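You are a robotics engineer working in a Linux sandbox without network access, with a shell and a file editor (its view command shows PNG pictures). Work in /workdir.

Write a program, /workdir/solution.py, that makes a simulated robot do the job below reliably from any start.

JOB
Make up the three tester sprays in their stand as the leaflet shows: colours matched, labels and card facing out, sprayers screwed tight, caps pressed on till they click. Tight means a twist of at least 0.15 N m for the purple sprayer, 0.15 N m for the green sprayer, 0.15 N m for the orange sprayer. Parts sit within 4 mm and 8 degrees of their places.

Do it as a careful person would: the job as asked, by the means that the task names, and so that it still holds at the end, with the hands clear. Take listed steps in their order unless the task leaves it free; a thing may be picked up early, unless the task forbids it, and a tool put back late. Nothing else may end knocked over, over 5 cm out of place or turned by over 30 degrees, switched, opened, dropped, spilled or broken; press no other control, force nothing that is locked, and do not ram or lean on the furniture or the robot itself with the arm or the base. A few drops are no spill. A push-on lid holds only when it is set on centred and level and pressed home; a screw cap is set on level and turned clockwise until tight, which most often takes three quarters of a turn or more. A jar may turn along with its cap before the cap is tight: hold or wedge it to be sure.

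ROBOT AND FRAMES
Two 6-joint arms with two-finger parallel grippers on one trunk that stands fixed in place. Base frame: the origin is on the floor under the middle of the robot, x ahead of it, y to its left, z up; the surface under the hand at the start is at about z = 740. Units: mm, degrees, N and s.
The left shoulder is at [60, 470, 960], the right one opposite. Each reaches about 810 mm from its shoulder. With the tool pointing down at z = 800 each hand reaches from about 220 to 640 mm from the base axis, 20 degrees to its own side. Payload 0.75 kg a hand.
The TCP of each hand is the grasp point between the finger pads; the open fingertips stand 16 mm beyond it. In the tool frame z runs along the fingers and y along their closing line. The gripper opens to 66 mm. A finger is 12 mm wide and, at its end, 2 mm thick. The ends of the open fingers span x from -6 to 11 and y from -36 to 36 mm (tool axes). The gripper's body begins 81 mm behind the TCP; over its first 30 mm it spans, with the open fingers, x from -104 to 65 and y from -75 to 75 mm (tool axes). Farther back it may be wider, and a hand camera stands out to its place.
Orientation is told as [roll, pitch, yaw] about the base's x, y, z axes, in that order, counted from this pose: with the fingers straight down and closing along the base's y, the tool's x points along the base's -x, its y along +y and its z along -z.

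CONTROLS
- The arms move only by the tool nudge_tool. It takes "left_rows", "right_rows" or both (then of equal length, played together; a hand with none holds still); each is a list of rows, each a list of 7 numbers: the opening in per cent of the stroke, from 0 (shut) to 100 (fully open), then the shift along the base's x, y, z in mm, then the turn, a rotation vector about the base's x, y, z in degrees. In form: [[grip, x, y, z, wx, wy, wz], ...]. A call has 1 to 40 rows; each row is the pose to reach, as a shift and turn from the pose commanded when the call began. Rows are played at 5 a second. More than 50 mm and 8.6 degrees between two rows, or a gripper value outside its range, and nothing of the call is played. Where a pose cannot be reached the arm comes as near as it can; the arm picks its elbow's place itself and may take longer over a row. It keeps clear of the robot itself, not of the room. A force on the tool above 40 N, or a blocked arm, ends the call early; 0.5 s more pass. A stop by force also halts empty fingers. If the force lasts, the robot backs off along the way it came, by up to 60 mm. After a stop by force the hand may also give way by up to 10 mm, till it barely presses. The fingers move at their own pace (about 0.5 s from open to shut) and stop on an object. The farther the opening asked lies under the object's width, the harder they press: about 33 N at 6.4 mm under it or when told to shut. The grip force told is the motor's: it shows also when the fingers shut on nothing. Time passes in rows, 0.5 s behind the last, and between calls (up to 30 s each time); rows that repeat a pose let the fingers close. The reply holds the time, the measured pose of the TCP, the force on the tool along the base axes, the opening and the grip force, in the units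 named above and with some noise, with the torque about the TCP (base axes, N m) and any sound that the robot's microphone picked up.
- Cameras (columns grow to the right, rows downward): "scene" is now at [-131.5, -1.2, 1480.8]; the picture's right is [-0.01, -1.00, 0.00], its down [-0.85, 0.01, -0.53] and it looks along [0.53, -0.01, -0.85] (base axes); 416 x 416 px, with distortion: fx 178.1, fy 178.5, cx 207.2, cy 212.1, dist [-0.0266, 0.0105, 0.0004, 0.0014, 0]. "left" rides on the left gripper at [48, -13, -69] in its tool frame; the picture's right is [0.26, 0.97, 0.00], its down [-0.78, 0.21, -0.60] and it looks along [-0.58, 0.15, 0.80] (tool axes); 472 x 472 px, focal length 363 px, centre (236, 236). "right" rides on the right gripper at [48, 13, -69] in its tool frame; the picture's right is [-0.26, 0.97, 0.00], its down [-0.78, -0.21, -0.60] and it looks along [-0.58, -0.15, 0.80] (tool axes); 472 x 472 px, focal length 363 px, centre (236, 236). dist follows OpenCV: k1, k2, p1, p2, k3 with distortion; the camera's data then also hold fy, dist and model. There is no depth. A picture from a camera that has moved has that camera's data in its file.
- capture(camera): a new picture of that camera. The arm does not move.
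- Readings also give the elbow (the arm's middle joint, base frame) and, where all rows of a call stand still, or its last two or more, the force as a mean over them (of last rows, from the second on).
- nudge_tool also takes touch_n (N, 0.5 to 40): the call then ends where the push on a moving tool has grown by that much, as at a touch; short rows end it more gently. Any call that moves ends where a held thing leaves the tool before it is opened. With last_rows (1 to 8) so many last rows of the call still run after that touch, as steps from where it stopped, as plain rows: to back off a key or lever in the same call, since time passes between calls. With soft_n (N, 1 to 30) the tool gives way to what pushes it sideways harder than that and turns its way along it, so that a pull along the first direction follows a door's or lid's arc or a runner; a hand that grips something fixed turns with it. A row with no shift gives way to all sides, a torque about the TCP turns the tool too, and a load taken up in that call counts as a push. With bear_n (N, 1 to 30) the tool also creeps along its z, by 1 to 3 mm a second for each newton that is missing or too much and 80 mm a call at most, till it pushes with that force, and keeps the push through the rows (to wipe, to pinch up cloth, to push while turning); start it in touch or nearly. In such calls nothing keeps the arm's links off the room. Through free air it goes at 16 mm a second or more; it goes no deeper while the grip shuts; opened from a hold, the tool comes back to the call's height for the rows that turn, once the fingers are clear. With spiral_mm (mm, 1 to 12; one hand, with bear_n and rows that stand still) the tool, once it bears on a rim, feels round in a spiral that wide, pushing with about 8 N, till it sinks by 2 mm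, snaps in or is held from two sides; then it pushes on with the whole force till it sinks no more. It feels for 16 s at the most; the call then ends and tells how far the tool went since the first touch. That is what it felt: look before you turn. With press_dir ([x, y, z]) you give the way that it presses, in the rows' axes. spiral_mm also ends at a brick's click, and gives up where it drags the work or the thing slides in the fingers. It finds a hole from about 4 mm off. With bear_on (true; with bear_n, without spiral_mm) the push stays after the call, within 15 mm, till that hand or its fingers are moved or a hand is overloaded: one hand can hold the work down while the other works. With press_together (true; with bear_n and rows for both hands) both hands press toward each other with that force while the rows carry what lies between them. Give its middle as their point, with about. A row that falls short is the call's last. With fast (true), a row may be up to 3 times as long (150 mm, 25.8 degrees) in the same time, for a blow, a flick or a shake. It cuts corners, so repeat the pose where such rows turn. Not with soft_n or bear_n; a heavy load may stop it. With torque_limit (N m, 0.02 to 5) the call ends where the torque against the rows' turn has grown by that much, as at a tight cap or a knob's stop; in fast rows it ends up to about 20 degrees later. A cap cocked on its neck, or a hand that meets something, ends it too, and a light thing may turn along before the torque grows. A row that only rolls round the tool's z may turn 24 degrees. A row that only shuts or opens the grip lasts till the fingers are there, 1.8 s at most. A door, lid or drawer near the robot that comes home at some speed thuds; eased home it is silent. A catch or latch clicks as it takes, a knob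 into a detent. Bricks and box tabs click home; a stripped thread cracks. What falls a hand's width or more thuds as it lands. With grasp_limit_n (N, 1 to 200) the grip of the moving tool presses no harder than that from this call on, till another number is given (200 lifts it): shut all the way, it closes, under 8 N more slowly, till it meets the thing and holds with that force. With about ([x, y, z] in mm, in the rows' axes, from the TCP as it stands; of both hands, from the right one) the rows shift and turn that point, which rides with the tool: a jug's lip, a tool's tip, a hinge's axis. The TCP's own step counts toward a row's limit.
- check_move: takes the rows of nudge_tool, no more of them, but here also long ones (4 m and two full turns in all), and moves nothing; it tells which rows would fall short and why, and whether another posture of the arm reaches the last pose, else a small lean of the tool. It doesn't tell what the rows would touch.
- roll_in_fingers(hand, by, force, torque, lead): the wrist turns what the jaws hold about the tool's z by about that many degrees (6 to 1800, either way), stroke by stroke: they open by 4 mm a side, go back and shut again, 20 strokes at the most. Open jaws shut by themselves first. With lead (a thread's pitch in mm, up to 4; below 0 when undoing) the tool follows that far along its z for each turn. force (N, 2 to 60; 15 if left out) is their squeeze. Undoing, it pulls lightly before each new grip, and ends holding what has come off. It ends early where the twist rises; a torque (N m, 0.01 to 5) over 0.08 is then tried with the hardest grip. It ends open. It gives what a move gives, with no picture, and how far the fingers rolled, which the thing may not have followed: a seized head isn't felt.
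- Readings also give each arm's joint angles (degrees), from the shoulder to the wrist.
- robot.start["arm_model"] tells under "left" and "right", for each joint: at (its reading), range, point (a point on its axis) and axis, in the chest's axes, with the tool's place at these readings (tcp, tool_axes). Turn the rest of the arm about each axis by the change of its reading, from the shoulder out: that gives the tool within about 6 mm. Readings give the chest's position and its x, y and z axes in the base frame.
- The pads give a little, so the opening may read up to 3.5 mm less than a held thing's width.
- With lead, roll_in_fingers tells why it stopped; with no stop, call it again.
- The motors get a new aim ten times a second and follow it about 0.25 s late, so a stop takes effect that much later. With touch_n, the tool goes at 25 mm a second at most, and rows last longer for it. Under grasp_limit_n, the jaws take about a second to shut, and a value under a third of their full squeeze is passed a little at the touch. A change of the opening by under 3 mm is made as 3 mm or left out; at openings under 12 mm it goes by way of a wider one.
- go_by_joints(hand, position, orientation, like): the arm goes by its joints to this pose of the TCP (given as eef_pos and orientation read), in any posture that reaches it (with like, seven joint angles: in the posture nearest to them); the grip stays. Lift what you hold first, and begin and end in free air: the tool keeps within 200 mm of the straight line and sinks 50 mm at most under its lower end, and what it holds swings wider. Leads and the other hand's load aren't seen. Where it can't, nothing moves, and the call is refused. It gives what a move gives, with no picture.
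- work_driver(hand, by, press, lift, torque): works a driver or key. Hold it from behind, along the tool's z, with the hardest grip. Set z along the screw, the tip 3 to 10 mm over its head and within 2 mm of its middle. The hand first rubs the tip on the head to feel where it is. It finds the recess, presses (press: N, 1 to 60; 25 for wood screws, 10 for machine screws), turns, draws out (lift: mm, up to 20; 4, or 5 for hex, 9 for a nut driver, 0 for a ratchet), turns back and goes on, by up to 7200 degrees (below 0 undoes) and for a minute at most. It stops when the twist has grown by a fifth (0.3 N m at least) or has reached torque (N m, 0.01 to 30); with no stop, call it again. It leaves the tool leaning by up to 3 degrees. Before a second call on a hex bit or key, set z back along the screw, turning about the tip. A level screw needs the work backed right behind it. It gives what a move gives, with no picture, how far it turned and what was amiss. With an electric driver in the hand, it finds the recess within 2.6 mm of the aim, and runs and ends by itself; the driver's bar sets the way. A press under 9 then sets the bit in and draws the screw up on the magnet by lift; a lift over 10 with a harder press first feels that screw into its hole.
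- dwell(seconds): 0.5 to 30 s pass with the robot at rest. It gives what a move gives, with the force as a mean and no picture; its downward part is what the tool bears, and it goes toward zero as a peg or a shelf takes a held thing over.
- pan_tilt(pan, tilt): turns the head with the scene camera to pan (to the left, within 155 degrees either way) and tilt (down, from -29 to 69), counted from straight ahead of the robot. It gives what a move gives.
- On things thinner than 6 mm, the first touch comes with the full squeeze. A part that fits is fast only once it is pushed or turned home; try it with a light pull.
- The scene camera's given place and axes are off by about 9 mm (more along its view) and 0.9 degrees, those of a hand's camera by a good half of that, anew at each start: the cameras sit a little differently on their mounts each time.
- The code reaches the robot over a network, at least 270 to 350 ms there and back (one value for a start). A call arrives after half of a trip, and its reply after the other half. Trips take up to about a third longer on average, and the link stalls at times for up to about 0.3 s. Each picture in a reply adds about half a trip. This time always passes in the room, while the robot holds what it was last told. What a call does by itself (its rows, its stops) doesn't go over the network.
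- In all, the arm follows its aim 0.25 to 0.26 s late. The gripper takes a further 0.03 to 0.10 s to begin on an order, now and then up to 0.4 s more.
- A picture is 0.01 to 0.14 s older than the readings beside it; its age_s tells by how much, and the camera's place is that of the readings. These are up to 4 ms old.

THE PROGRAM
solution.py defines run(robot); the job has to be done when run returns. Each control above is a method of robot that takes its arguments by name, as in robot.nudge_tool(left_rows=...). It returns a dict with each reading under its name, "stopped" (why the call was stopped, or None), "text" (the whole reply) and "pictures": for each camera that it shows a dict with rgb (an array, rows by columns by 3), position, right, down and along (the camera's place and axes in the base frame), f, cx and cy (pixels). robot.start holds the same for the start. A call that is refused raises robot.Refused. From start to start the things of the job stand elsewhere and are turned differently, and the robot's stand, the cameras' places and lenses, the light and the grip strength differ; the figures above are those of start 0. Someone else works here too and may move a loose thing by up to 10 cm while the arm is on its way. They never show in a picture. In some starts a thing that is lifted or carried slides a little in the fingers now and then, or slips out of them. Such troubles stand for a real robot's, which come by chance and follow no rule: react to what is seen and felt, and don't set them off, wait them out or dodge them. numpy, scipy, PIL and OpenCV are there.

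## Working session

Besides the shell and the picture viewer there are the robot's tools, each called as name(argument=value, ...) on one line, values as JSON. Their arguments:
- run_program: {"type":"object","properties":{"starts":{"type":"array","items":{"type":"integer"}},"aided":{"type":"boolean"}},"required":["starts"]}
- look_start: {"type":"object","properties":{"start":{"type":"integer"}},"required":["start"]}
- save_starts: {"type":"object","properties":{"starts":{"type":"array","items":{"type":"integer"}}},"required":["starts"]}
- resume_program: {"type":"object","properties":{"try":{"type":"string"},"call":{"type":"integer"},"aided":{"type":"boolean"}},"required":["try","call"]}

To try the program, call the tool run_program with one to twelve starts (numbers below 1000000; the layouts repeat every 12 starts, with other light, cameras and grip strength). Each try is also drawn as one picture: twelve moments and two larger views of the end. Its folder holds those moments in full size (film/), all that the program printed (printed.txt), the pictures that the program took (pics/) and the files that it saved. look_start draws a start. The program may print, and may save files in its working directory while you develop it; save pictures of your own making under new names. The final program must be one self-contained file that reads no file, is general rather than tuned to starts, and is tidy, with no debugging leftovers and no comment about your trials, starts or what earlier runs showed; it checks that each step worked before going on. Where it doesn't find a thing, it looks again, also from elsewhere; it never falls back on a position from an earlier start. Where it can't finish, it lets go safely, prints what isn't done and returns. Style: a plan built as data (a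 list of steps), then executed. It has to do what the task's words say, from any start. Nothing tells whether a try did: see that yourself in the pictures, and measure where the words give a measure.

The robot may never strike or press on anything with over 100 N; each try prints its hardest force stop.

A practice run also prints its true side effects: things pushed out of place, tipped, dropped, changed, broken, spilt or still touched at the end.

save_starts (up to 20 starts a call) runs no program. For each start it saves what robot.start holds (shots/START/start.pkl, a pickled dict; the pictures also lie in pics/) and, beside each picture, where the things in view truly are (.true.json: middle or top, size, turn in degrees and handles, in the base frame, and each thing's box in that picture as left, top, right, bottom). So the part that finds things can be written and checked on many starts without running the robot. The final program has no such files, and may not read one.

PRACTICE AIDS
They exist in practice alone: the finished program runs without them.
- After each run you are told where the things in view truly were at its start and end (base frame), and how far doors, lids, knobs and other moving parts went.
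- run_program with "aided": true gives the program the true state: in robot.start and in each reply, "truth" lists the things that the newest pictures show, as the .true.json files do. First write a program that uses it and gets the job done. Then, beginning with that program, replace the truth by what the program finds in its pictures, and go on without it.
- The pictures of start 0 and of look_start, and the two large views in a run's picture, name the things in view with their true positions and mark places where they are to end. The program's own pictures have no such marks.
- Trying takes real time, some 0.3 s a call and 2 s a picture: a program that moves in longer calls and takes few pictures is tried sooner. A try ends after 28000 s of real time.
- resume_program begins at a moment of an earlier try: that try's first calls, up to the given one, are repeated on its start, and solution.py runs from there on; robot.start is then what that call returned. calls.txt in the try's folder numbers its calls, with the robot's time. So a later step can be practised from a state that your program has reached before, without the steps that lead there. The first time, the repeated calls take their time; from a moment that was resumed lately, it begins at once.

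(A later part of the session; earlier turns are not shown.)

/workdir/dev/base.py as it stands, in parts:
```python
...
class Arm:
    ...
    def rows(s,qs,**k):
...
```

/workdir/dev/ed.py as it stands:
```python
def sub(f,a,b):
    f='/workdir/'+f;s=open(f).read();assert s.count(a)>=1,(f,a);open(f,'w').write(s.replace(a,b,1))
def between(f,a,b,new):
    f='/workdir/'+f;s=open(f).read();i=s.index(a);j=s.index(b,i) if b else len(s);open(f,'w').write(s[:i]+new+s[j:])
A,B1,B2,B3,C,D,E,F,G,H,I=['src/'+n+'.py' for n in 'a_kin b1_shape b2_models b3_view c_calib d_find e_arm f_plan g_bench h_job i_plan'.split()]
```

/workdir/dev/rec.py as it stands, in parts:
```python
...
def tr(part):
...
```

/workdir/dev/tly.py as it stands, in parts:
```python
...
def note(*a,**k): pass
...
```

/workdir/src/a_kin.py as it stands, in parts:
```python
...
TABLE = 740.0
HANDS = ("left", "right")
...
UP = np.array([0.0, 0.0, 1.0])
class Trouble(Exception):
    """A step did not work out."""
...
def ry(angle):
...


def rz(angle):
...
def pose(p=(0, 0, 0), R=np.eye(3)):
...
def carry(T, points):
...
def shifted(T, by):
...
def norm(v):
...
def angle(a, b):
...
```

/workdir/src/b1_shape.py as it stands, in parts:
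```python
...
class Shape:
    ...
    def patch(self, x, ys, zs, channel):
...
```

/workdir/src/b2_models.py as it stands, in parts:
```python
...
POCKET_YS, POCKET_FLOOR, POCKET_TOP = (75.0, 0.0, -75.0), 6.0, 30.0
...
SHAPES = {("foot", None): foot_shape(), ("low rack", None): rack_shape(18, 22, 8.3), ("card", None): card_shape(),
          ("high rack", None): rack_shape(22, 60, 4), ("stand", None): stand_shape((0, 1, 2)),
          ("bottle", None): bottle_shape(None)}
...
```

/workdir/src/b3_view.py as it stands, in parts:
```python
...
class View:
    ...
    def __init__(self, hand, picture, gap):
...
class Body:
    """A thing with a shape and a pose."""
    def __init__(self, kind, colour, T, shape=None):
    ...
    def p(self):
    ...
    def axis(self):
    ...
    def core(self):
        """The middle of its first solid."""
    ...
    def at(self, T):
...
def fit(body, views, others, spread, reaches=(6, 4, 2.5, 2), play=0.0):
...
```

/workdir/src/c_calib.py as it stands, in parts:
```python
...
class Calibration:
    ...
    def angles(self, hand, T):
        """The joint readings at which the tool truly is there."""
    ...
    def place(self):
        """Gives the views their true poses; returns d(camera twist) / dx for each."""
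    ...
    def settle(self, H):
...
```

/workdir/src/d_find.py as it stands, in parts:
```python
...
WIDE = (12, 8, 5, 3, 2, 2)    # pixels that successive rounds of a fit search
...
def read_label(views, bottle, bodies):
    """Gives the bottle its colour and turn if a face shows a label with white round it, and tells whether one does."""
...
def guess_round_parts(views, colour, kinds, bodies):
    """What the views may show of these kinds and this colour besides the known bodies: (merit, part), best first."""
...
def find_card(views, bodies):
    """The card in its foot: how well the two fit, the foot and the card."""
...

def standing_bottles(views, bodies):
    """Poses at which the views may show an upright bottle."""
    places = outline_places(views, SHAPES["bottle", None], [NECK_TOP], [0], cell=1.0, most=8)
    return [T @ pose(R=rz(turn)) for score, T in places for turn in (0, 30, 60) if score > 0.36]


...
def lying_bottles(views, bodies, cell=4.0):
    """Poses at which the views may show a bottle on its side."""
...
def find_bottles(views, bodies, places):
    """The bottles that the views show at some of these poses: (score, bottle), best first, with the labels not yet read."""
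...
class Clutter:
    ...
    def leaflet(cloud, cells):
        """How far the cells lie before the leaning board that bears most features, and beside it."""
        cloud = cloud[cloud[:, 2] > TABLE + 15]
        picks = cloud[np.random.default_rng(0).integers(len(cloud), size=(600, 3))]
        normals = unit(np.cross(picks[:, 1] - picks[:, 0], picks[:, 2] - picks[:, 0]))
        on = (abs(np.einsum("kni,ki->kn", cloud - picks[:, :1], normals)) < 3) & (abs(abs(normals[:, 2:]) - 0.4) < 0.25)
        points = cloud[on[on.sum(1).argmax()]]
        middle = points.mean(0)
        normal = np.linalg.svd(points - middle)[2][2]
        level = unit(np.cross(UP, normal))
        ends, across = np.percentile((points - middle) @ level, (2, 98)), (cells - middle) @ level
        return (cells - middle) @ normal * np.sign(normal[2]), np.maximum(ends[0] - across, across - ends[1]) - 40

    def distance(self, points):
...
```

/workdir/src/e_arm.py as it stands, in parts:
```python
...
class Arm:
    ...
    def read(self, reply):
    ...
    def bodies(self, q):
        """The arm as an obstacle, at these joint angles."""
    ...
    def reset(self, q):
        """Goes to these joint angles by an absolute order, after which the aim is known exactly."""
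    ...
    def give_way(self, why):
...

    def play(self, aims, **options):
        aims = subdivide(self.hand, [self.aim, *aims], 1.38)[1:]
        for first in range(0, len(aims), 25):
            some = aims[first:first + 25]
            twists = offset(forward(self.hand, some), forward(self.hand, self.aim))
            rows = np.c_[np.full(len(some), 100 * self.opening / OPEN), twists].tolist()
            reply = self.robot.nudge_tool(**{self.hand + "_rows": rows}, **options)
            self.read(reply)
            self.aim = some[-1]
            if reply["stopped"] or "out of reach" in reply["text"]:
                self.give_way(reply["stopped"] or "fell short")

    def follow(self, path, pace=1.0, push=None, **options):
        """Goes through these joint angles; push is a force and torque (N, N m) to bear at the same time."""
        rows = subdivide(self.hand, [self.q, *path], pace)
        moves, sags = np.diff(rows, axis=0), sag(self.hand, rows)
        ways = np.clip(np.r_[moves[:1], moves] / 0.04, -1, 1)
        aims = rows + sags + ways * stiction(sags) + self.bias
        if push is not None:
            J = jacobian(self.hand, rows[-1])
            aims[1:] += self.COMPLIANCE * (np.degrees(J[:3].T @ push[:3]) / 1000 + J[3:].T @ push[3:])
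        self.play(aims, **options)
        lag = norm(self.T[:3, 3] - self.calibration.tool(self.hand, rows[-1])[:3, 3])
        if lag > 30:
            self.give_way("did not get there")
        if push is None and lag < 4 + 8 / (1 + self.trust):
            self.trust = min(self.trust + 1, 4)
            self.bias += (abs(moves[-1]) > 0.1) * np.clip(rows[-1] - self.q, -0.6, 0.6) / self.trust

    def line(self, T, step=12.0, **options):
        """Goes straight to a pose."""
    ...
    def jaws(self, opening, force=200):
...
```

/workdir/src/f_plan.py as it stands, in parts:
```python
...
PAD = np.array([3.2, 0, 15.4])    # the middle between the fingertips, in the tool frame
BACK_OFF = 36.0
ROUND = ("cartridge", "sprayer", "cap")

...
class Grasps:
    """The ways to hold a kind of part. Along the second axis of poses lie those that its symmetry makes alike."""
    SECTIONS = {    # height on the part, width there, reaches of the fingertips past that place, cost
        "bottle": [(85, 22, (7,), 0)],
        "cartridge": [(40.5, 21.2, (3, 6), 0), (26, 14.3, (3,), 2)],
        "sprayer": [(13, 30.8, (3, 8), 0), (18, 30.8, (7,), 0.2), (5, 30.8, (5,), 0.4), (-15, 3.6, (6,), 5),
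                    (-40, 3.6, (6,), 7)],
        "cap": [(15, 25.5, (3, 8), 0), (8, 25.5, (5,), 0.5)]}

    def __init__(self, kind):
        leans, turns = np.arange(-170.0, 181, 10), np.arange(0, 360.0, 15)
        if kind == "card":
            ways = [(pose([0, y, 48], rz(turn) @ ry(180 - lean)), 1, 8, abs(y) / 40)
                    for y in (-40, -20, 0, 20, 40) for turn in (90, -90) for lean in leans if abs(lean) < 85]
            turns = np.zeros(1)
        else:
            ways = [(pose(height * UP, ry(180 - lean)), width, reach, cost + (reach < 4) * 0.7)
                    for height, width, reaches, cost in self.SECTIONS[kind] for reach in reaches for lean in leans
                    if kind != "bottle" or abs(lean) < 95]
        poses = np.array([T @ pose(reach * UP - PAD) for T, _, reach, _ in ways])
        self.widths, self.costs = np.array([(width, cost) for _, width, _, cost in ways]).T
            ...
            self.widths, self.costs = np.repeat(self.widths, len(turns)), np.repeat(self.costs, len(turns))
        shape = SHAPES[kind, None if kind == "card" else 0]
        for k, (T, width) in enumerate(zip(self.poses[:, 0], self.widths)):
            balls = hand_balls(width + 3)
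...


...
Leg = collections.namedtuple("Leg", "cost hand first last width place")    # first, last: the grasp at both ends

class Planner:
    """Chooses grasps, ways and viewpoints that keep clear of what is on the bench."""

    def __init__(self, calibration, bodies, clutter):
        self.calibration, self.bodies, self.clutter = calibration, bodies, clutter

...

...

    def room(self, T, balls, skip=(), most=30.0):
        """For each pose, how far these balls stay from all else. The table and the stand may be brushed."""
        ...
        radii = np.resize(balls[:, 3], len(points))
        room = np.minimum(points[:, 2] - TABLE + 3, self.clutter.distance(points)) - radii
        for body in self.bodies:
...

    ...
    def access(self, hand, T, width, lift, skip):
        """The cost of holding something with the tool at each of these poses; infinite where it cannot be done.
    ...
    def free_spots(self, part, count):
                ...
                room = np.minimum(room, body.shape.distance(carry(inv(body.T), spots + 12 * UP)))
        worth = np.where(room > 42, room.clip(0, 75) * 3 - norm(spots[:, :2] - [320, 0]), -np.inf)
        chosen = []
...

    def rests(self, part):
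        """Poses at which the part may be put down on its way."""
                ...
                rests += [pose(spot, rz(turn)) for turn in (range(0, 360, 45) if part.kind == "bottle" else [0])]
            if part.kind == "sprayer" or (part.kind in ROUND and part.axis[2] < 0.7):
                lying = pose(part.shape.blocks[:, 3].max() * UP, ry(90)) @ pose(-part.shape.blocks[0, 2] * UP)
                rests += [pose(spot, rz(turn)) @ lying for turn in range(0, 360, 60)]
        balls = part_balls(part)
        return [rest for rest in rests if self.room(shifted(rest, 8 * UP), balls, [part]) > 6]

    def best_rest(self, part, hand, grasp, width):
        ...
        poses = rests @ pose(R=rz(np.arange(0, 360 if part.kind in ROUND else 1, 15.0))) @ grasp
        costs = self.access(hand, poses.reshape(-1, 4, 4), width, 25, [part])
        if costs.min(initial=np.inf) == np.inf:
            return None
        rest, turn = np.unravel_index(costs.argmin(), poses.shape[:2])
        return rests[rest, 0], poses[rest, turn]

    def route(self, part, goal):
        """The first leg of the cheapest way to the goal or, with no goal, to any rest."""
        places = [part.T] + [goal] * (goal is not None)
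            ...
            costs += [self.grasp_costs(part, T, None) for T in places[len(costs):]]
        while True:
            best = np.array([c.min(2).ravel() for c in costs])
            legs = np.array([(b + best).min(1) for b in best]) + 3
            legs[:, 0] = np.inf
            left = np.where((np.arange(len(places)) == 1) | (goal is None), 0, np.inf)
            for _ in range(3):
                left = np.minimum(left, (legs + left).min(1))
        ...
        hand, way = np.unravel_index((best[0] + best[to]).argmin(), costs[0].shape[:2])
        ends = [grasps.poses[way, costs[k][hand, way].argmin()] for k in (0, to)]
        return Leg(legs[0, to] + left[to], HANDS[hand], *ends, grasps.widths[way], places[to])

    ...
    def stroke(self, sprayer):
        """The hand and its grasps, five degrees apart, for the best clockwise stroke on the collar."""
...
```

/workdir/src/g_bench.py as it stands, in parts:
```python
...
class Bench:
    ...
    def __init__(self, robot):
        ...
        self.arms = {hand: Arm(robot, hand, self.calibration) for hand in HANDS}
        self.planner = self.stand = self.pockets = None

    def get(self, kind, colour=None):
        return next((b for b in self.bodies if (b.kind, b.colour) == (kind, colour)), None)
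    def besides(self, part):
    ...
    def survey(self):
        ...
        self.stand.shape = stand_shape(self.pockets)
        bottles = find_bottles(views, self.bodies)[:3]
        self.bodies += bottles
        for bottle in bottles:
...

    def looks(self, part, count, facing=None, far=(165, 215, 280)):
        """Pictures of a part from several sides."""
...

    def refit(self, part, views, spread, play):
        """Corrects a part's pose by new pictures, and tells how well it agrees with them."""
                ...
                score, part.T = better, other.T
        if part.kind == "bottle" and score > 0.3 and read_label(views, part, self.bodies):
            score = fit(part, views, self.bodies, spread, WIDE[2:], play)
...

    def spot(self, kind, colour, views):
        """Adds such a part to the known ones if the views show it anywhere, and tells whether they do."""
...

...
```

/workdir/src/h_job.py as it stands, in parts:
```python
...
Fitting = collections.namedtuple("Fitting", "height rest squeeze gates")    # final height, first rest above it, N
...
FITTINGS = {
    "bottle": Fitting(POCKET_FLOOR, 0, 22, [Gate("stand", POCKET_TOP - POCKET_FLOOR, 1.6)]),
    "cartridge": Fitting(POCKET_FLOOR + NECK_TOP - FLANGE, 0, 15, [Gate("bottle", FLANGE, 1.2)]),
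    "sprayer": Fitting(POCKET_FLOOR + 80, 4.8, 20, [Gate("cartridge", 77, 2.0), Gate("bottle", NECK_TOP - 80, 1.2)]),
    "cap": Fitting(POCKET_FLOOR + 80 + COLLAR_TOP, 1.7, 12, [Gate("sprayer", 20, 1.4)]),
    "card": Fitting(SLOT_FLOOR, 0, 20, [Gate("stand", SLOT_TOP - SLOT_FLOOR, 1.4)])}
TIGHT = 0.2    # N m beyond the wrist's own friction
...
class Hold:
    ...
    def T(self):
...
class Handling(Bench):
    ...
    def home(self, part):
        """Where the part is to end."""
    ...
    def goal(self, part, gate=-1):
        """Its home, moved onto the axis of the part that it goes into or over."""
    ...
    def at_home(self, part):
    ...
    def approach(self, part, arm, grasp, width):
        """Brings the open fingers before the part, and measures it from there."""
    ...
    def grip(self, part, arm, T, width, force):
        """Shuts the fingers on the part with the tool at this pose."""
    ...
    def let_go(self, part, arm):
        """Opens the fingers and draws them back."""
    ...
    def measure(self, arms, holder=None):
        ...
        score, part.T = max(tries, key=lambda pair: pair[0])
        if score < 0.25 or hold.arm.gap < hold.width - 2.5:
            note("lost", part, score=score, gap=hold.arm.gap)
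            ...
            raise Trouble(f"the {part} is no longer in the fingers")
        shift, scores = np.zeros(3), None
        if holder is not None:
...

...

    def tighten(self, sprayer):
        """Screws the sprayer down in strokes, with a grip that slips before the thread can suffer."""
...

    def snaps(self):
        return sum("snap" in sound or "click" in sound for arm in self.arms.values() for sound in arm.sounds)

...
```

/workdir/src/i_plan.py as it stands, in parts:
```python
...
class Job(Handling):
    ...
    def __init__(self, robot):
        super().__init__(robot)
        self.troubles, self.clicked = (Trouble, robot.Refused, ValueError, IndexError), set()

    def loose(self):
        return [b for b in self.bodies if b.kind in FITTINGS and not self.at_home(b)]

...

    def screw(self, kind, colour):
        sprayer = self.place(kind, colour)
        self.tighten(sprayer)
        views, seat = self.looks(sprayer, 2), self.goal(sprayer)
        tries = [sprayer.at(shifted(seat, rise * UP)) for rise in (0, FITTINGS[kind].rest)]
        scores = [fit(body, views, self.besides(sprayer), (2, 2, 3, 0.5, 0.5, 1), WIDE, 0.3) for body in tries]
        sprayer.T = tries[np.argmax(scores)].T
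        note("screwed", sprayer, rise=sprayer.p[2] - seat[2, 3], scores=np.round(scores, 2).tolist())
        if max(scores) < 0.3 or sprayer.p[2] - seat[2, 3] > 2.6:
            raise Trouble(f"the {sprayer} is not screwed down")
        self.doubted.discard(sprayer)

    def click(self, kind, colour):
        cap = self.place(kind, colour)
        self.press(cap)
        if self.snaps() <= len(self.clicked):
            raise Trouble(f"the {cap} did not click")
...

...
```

View /workdir/m.png

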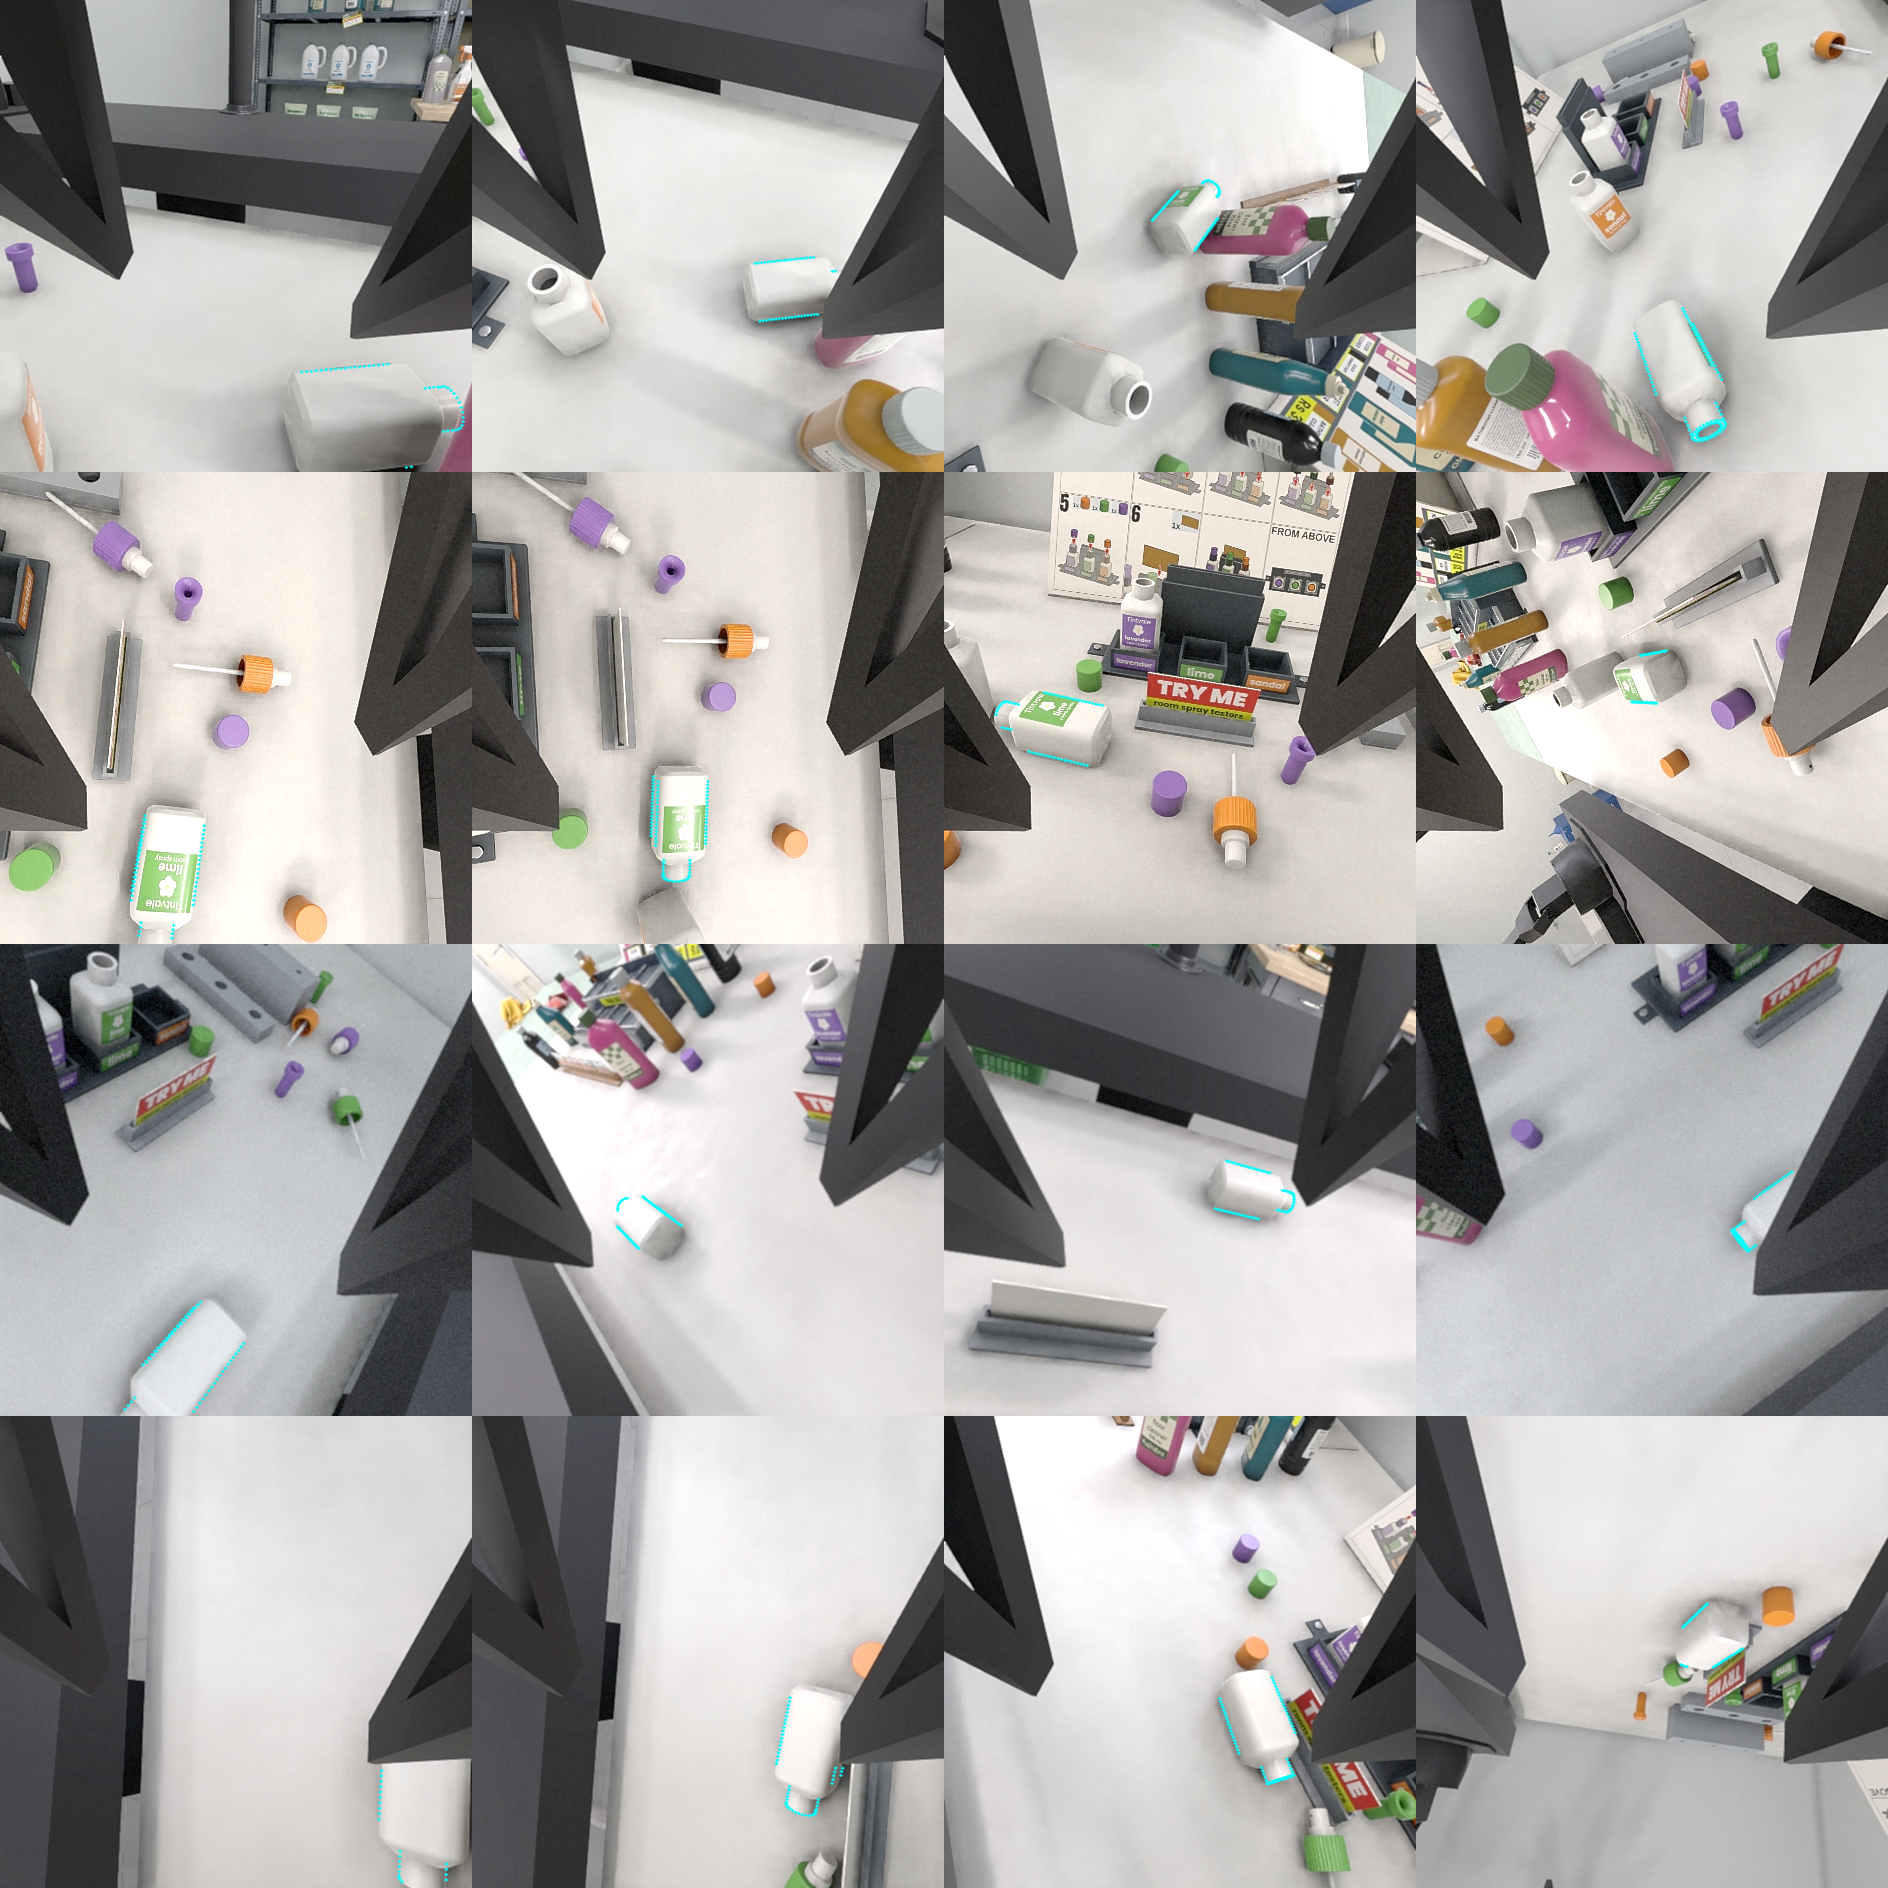

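```bash
cd /workdir && cat > t.py <<'EOF'
exec(open('dev/ed.py').read())
# --- planner
sub(F,'''"bottle": [(85, 22, (7,), 0)],''','''"bottle": [(85, 22, (7,), 0), (40, 42, (7,), 0), (56, 42, (7,), 0.4), (22, 42, (7,), 2)],''')
sub(F,'''for reach in reaches for lean in leans
                    if kind != "bottle" or abs(lean) < 95]''','''for reach in reaches for lean in leans]''')
sub(F,'''        shape = SHAPES[kind, None if kind == "card" else 0]
''','''            flat = (self.widths < 30) | (abs(self.poses[:, 0, :2, 1]).max(1) > 0.999)
            self.poses, self.widths, self.costs = self.poses[flat], self.widths[flat], self.costs[flat]
        shape = SHAPES[kind, None if kind == "card" else 0]
''')
between(F,'    def __init__(self, calibration, bodies, clutter):','    def room(','''    def __init__(self, calibration, bodies, clutter, floor=TABLE - 3):
        self.calibration, self.bodies, self.clutter, self.floor = calibration, bodies, clutter, floor

    def beside(self, bodies):
        return Planner(self.calibration, self.bodies + bodies, self.clutter, self.floor)

    def without(self, bodies):
        return Planner(self.calibration, [b for b in self.bodies if b not in bodies], self.clutter, self.floor)

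    @contextlib.contextmanager
    def keeping_high(self):
        """Keeps the hands above things whose places are not known."""
        floor, self.floor = self.floor, TABLE + 68
        try:
            yield
        finally:
            self.floor = floor

''')
sub(F,'np.minimum(points[:, 2] - TABLE + 3, self.clutter','np.minimum(points[:, 2] - self.floor, self.clutter')
sub(F,'''room.clip(0, 75) * 3 - norm(spots[:, :2] - [320, 0]), -np.inf)''','''room.clip(0, 75) * 3 - norm(spots[:, :2] - [340, 0]) - 20 * brink(spots), -np.inf)''')
sub(F,'''class Planner:''','''def brink(spots):
    """The cost of setting something down so near the table's front edge."""
    return np.maximum(340 - spots[..., 0], 0) / 18


class Planner:''')
sub(F,'''                lying = pose(part.shape.blocks[:, 3].max() * UP, ry(90)) @ pose(-part.shape.blocks[0, 2] * UP)
                rests += [pose(spot, rz(turn)) @ lying for turn in range(0, 360, 60)]''','''                lying = pose(part.shape.blocks[:, 3].max() * UP, ry(90)) @ pose(-part.shape.blocks[0, 2] * UP)
                rests += [pose(spot, rz(turn)) @ lying @ pose(R=rz(roll)) for turn in range(0, 360, 60)
                          for roll in range(0, 360 if part.kind == "bottle" else 1, 90)]''')
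sub(F,'''if part.kind == "sprayer" or (part.kind in ROUND and part.axis[2] < 0.7):''','''if part.kind == "sprayer" or part.axis[2] < 0.7:''')
sub(F,'''        costs = self.access(hand, poses.reshape(-1, 4, 4), width, 25, [part])
''','''        poses = poses.reshape(-1, 4, 4)
        costs = self.access(hand, poses, width, 25, [part]) + brink(poses[:, :3, 3])
''')
sub(F,'''        rest, turn = np.unravel_index(costs.argmin(), poses.shape[:2])
        return rests[rest, 0], poses[rest, turn]''','''        return rests[costs.argmin() * len(rests) // len(poses), 0], poses[costs.argmin()]''')
sub(F,'''            legs = np.array([(b + best).min(1) for b in best]) + 3
''','''            legs = np.array([(b + best).min(1) for b in best]) + 3 + brink(np.array(places)[:, :3, 3])
''')
sub(F,'''            left = np.where((np.arange(len(places)) == 1) | (goal is None), 0, np.inf)
''','''            left = np.where(ends, 0, np.inf)
''')
sub(F,'''        while True:
            best = np.array''','''        ends = [T is goal or goal is None and (part.kind != "bottle" or T[2, 2] > 0.9) for T in places]
        while True:
            best = np.array''')
sub(F,'''        ends = [grasps.poses[way, costs[k][hand, way].argmin()] for k in (0, to)]
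        return Leg(legs[0, to] + left[to], HANDS[hand], *ends, grasps.widths[way], places[to])''','''        first, last = (grasps.poses[way, costs[k][hand, way].argmin()] for k in (0, to))
        return Leg(legs[0, to] + left[to], HANDS[hand], first, last, grasps.widths[way], places[to])''')
sub(F,'''or, with no goal, to any rest."""''','''or, with no goal, to a rest (upright, for a bottle)."""''')
# --- leaflet
sub(D,'''        ends, across = np.percentile((points - middle) @ level, (2, 98)), (cells - middle) @ level
        return (cells - middle) @ normal * np.sign(normal[2]), np.maximum(ends[0] - across, across - ends[1]) - 40''',
'''        spread, across = np.sort((points - middle) @ level), (cells - middle) @ level
        ends = np.percentile(max(np.split(spread, np.flatnonzero(np.diff(spread) > 45) + 1), key=len), (1, 99))
        return (cells - middle) @ normal * np.sign(normal[2]), np.maximum(ends[0] - across, across - ends[1]) - 35''')
# --- bench
sub(G,'''        bottles = find_bottles(views, self.bodies)[:3]
''','''        bottles = [bottle for score, bottle in find_bottles(views, self.bodies, standing_bottles(views))[:3] if score > 0.35]
''')
sub(D,'def standing_bottles(views, bodies):','def standing_bottles(views):')
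between(G,'    def spot(self',None,'''    def confirm(self, part):
        """Measures a part in new pictures, and strikes it from the known ones unless they show it. Returns the pictures."""
        self.doubted.discard(part)
        self.bodies[:] = self.besides(part) + [part]
        views = self.looks(part, 3)
        score = self.refit(part, views, (3, 3, 3, 4, 4, 6), 0.5)
        note("locate", part, score=score)
        if score < 0.36:
            self.bodies.remove(part)
        return views

    def spot(self, kind, colour, views):
        """Adds such a part to the known ones if the views show it anywhere and a closer look bears that out."""
        if kind == "bottle":
            places = standing_bottles(views) + lying_bottles(views, self.bodies)
            guesses = [bottle for score, bottle in find_bottles(views, self.bodies, places)
                       if score > 0.25 and self.planner.clutter.distance(bottle.core[None]) > 0]
        elif kind == "card":
            merit, foot, card = find_card(views, self.besides(self.get("foot")))
            guesses = [card] * int(merit > 1.45)
            if guesses:
                self.bodies[:] = self.besides(self.get("foot")) + [foot]
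        else:
            guesses = [part for merit, part in guess_round_parts(views, colour, (kind,), self.bodies) if merit > 1.1]
        for part in guesses[:3]:
            note("spotted", part)
            with contextlib.suppress(Trouble):
                self.confirm(part)
            if part in self.bodies:
                return True
        return False

    def search(self, kind, colour):
        """Looks for a part on the whole bench, then closely round each thing that may hide it, then patch by patch."""
        self.searches[kind, colour] += 1
        hiders = [b for b in self.bodies if b.kind in ("stand", "high rack", "low rack", "foot")]
        patches = [Body("bottle", None, pose([x, y, TABLE])) for x in (720, 290, 500) for y in range(290, -600, -210)]
        sights = [self.tour] + [functools.partial(self.looks, place, 5) for place in hiders] + [
            functools.partial(self.looks, place, 4, far=FAR) for place in patches]
        for sight in sights if self.searches[kind, colour] <= 2 else ():
            with contextlib.suppress(Trouble), self.planner.keeping_high():
                if self.spot(kind, colour, sight()):
                    self.searches[kind, colour] = 0
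                    return
        raise Trouble(f"the {Body(kind, colour, pose())} is nowhere to be seen")

    def locate(self, part):
        """Looks where a part was last, and then round that place."""
        below = part.at(pose([*part.p[:2], TABLE]))
        with self.planner.keeping_high():
            views = self.confirm(part)
            if part not in self.bodies:
                self.spot(part.kind, part.colour, views + self.looks(below, 4, far=FAR))
''')
sub(G,'''        self.planner = self.stand = self.pockets = None
''','''        self.planner = self.stand = self.pockets = None
        self.searches = collections.Counter()
''')
sub(G,'far=(165, 215, 280)):','far=NEAR):')
sub(F,'far=(165, 215, 280)):','far=NEAR):')
sub(F,'''ROUND = (''','''NEAR, FAR = (165, 215, 280), (280, 340)    # distances of the camera for a close look and for a wide one
ROUND = (''')
sub(G,'''        if part.kind == "bottle" and score > 0.3 and read_label(views, part, self.bodies):''','''        if part.kind == "bottle" and score > 0.25 and read_label(views, part, self.bodies):''')
# --- handling
sub(H,'Fitting(POCKET_FLOOR, 0, 22,','Fitting(POCKET_FLOOR, 0, 28,')
between(H,'        if score < 0.25 or hold.arm.gap < hold.width - 2.5:','        shift, scores =','''        if hold.arm.gap < 1.2 and (hold.width > 1.8 or score < 0.25):
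            note("lost", part, score=score, gap=hold.arm.gap)
            part.T, self.hold = shifted(hold.T, (TABLE + 25 - carry(hold.T, hold.part.shape.blocks[0, :3])[2]) * UP), None
            raise Trouble(f"the {part} is no longer in the fingers")
        if score < 0.25 or hold.arm.gap < hold.width - 2.5:
            note("blind", part, score=score, gap=hold.arm.gap)
            part.T = part.T if score > 0.35 else hold.T
            if holder is not None:
                raise Trouble(f"the {part} has shifted in the fingers")
''')
between(H,'    def tighten(self','    def snaps(','''    def gauge(self, sprayer):
        """Measures a sprayer on its bottle, and tells whether it is upright and screwed down."""
        views, seat = self.looks(sprayer, 2), self.goal(sprayer)
        tries = [(sprayer.at(shifted(seat, rise * UP)), 0.5) for rise in (0, FITTINGS["sprayer"].rest)]
        tries += [(sprayer.at(seat @ pose(-80 * UP, rz(turn) @ ry(10) @ rz(-turn)) @ pose(82 * UP)), 3) for turn in range(0, 360, 45)]
        scores = [fit(body, views, self.besides(sprayer), (2, 2, 3, lean, lean, 1), WIDE, 0.3) - 0.03 * lean for body, lean in tries]
        sprayer.T = tries[np.argmax(scores)][0].T
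        note("screwed", sprayer, rise=sprayer.p[2] - seat[2, 3], lean=angle(sprayer.axis, UP), scores=np.round(scores, 2).tolist())
        return max(scores) > 0.3 and sprayer.p[2] - seat[2, 3] < 2.6 and angle(sprayer.axis, UP) < 4

    def straighten(self, sprayer):
        """Sets a bottle that leans in its pocket upright, by the sprayer's collar."""
        hand, grasps = self.planner.stroke(sprayer)
        arm, upright = self.arms[hand], pose([*self.home(sprayer)[:2, 3], sprayer.p[2] - 2])
        self.approach(sprayer, arm, grasps[0], 31)
        self.grip(sprayer, arm, sprayer.T @ grasps[0], 31, 20)
        arm.settle(upright @ grasps[0], 1.5, PAD, 2)
        sprayer.T = upright
        self.let_go(sprayer, arm)

    def tighten(self, sprayer):
        """Screws the sprayer down in strokes, till the twist is high in two grips in a row."""
        sprayer.T = pose(sprayer.p)
        hand, grasps = self.planner.stroke(sprayer)
        arm, twists, firm = self.arms[hand], [], False
        self.approach(sprayer, arm, grasps[0], 31)
        poses = pose(sprayer.p) @ grasps
        path = arm.angles(shifted(poses, -np.outer(1 + np.arange(len(poses)) / 24, UP)))
        for _ in range(4 + 200 // (len(path) - 1)):
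            self.grip(sprayer, arm, poses[0], 31, 27)
            k, width, was_firm, firm = 0, arm.gap, firm, False
            while k < len(path) - 1 and not firm and arm.gap > width - 1.2:
                steps = path[k + 1:k + (3 if was_firm and k < 8 else 5)]
                stopped = arm.follow(steps, torque_limit=TIGHT + 0.08)
                k += len(steps)
                twists.append(arm.torque[2])
                firm = stopped or twists[-1] > TIGHT + np.clip(np.median(twists), 0.03, 0.08)
                if firm: note("firm", sprayer, k=k, n=len(twists), stopped=stopped, twist=twists[-1], true=tr(sprayer))
            if firm and was_firm and k <= 8:
                note("tight", sprayer, hand=hand, lean=angle(poses[0, :3, 2], -UP), n=len(twists), base=np.median(twists), last=np.round(twists[-4:], 2).tolist())
                self.let_go(sprayer, arm)
                return
            arm.jaws(44)
            arm.follow(arm.angles(poses[k::-1]))
        note("loose", sprayer, twists=np.round(twists, 2).tolist())
        raise Trouble(f"the {sprayer} does not get tight")

''')
sub(E,'''            if reply["stopped"] or "out of reach" in reply["text"]:
                self.give_way(reply["stopped"] or "fell short")
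''','''            if "torque_limit" in options and "torque" in (reply["stopped"] or ""):
                twist = self.torque
                self.reset(self.q)
                self.torque = twist
                return True
            if reply["stopped"] or "out of reach" in reply["text"]:
                self.give_way(reply["stopped"] or "fell short")
        return False
''')
sub(E,'''    def play(self, aims, **options):
''','''    def play(self, aims, **options):
        """Sends these joint aims as rows, and tells whether a torque limit ended them."""
''')
sub(E,'''        self.play(aims, **options)
        lag =''','''        if self.play(aims, **options):
            return True
        lag =''')
sub(E,'''np.clip(rows[-1] - self.q, -0.6, 0.6) / self.trust
''','''np.clip(rows[-1] - self.q, -0.6, 0.6) / self.trust
        return False
''')
between(I,'    def screw(self','    def click(','''    def screw(self, kind, colour):
        if colour in self.mounted:
            self.gauge(self.mounted[colour])
        else:
            self.mounted[colour] = self.place(kind, colour)
        sprayer = self.mounted[colour]
        try:
            if angle(sprayer.axis, UP) > 4:
                self.straighten(sprayer)
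            self.tighten(sprayer)
        finally:
            self.doubted.discard(sprayer)
        if not self.gauge(sprayer):
            raise Trouble(f"the {sprayer} is not upright and screwed down")

''')
sub(I,'''        self.troubles, self.clicked = (Trouble, robot.Refused, ValueError, IndexError), set()''','''        self.troubles = (Trouble, robot.Refused, ValueError, IndexError)
        self.mounted, self.clicked = {}, set()''')
sub(I,'''if b.kind in FITTINGS and not self.at_home(b)]''','''if b.kind in FITTINGS and not self.at_home(b) and b not in self.mounted.values()]''')
EOF
python3 t.py; grep -n "stopped" -r runs/01[2-5]*/printed.txt runs/*/out.txt | grep -i "torque" | head -3; grep -h ">>" runs/019*/out.txt | grep -v "held thing" | cut -c1-330 | sed 's/\[[0-9]*\]//' | sort | uniq -c | sort -rn | head -12;  grep -h "inspect" runs/019*/out.txt | grep -v == | awk '{k=($3=="card")?"card":$4; s=($3=="card")?$4:$5; print k, substr(s,7)}' | sort | awk '{a[$1]=a[$1]" "$2} END{for(k in a) print k,a[k]}'
```

```text
cap  0.23 0.38 0.38 0.44 0.45 0.49 0.51 0.53 0.53 0.54 0.55 0.55 0.56 0.57 0.58 0.58 0.60 0.61 0.61 0.63 0.63 0.64 0.64 0.64 0.65 0.67 0.68 0.68 0.70 0.71 0.71 0.73 0.73 0.73 0.73 0.74 0.74 0.74 0.75 0.75 0.76 0.76 0.76 0.77 0.77 0.77 0.77 0.77 0.78 0.78 0.82 0.83 0.83 0.84 0.84 0.84 0.85 0.85 0.86 0.86
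card  0.73 0.73 0.74 0.76 0.77 0.78 0.79 0.79 0.81 0.82 0.83 0.84
bottle  0.62 0.72 0.72 0.73 0.73 0.74 0.76 0.76 0.76 0.76 0.77 0.79 0.79 0.80 0.80 0.81 0.81 0.81 0.81 0.82 0.82 0.82 0.82 0.82 0.83 0.83 0.84 0.85 0.86 0.87 0.90 0.90
```

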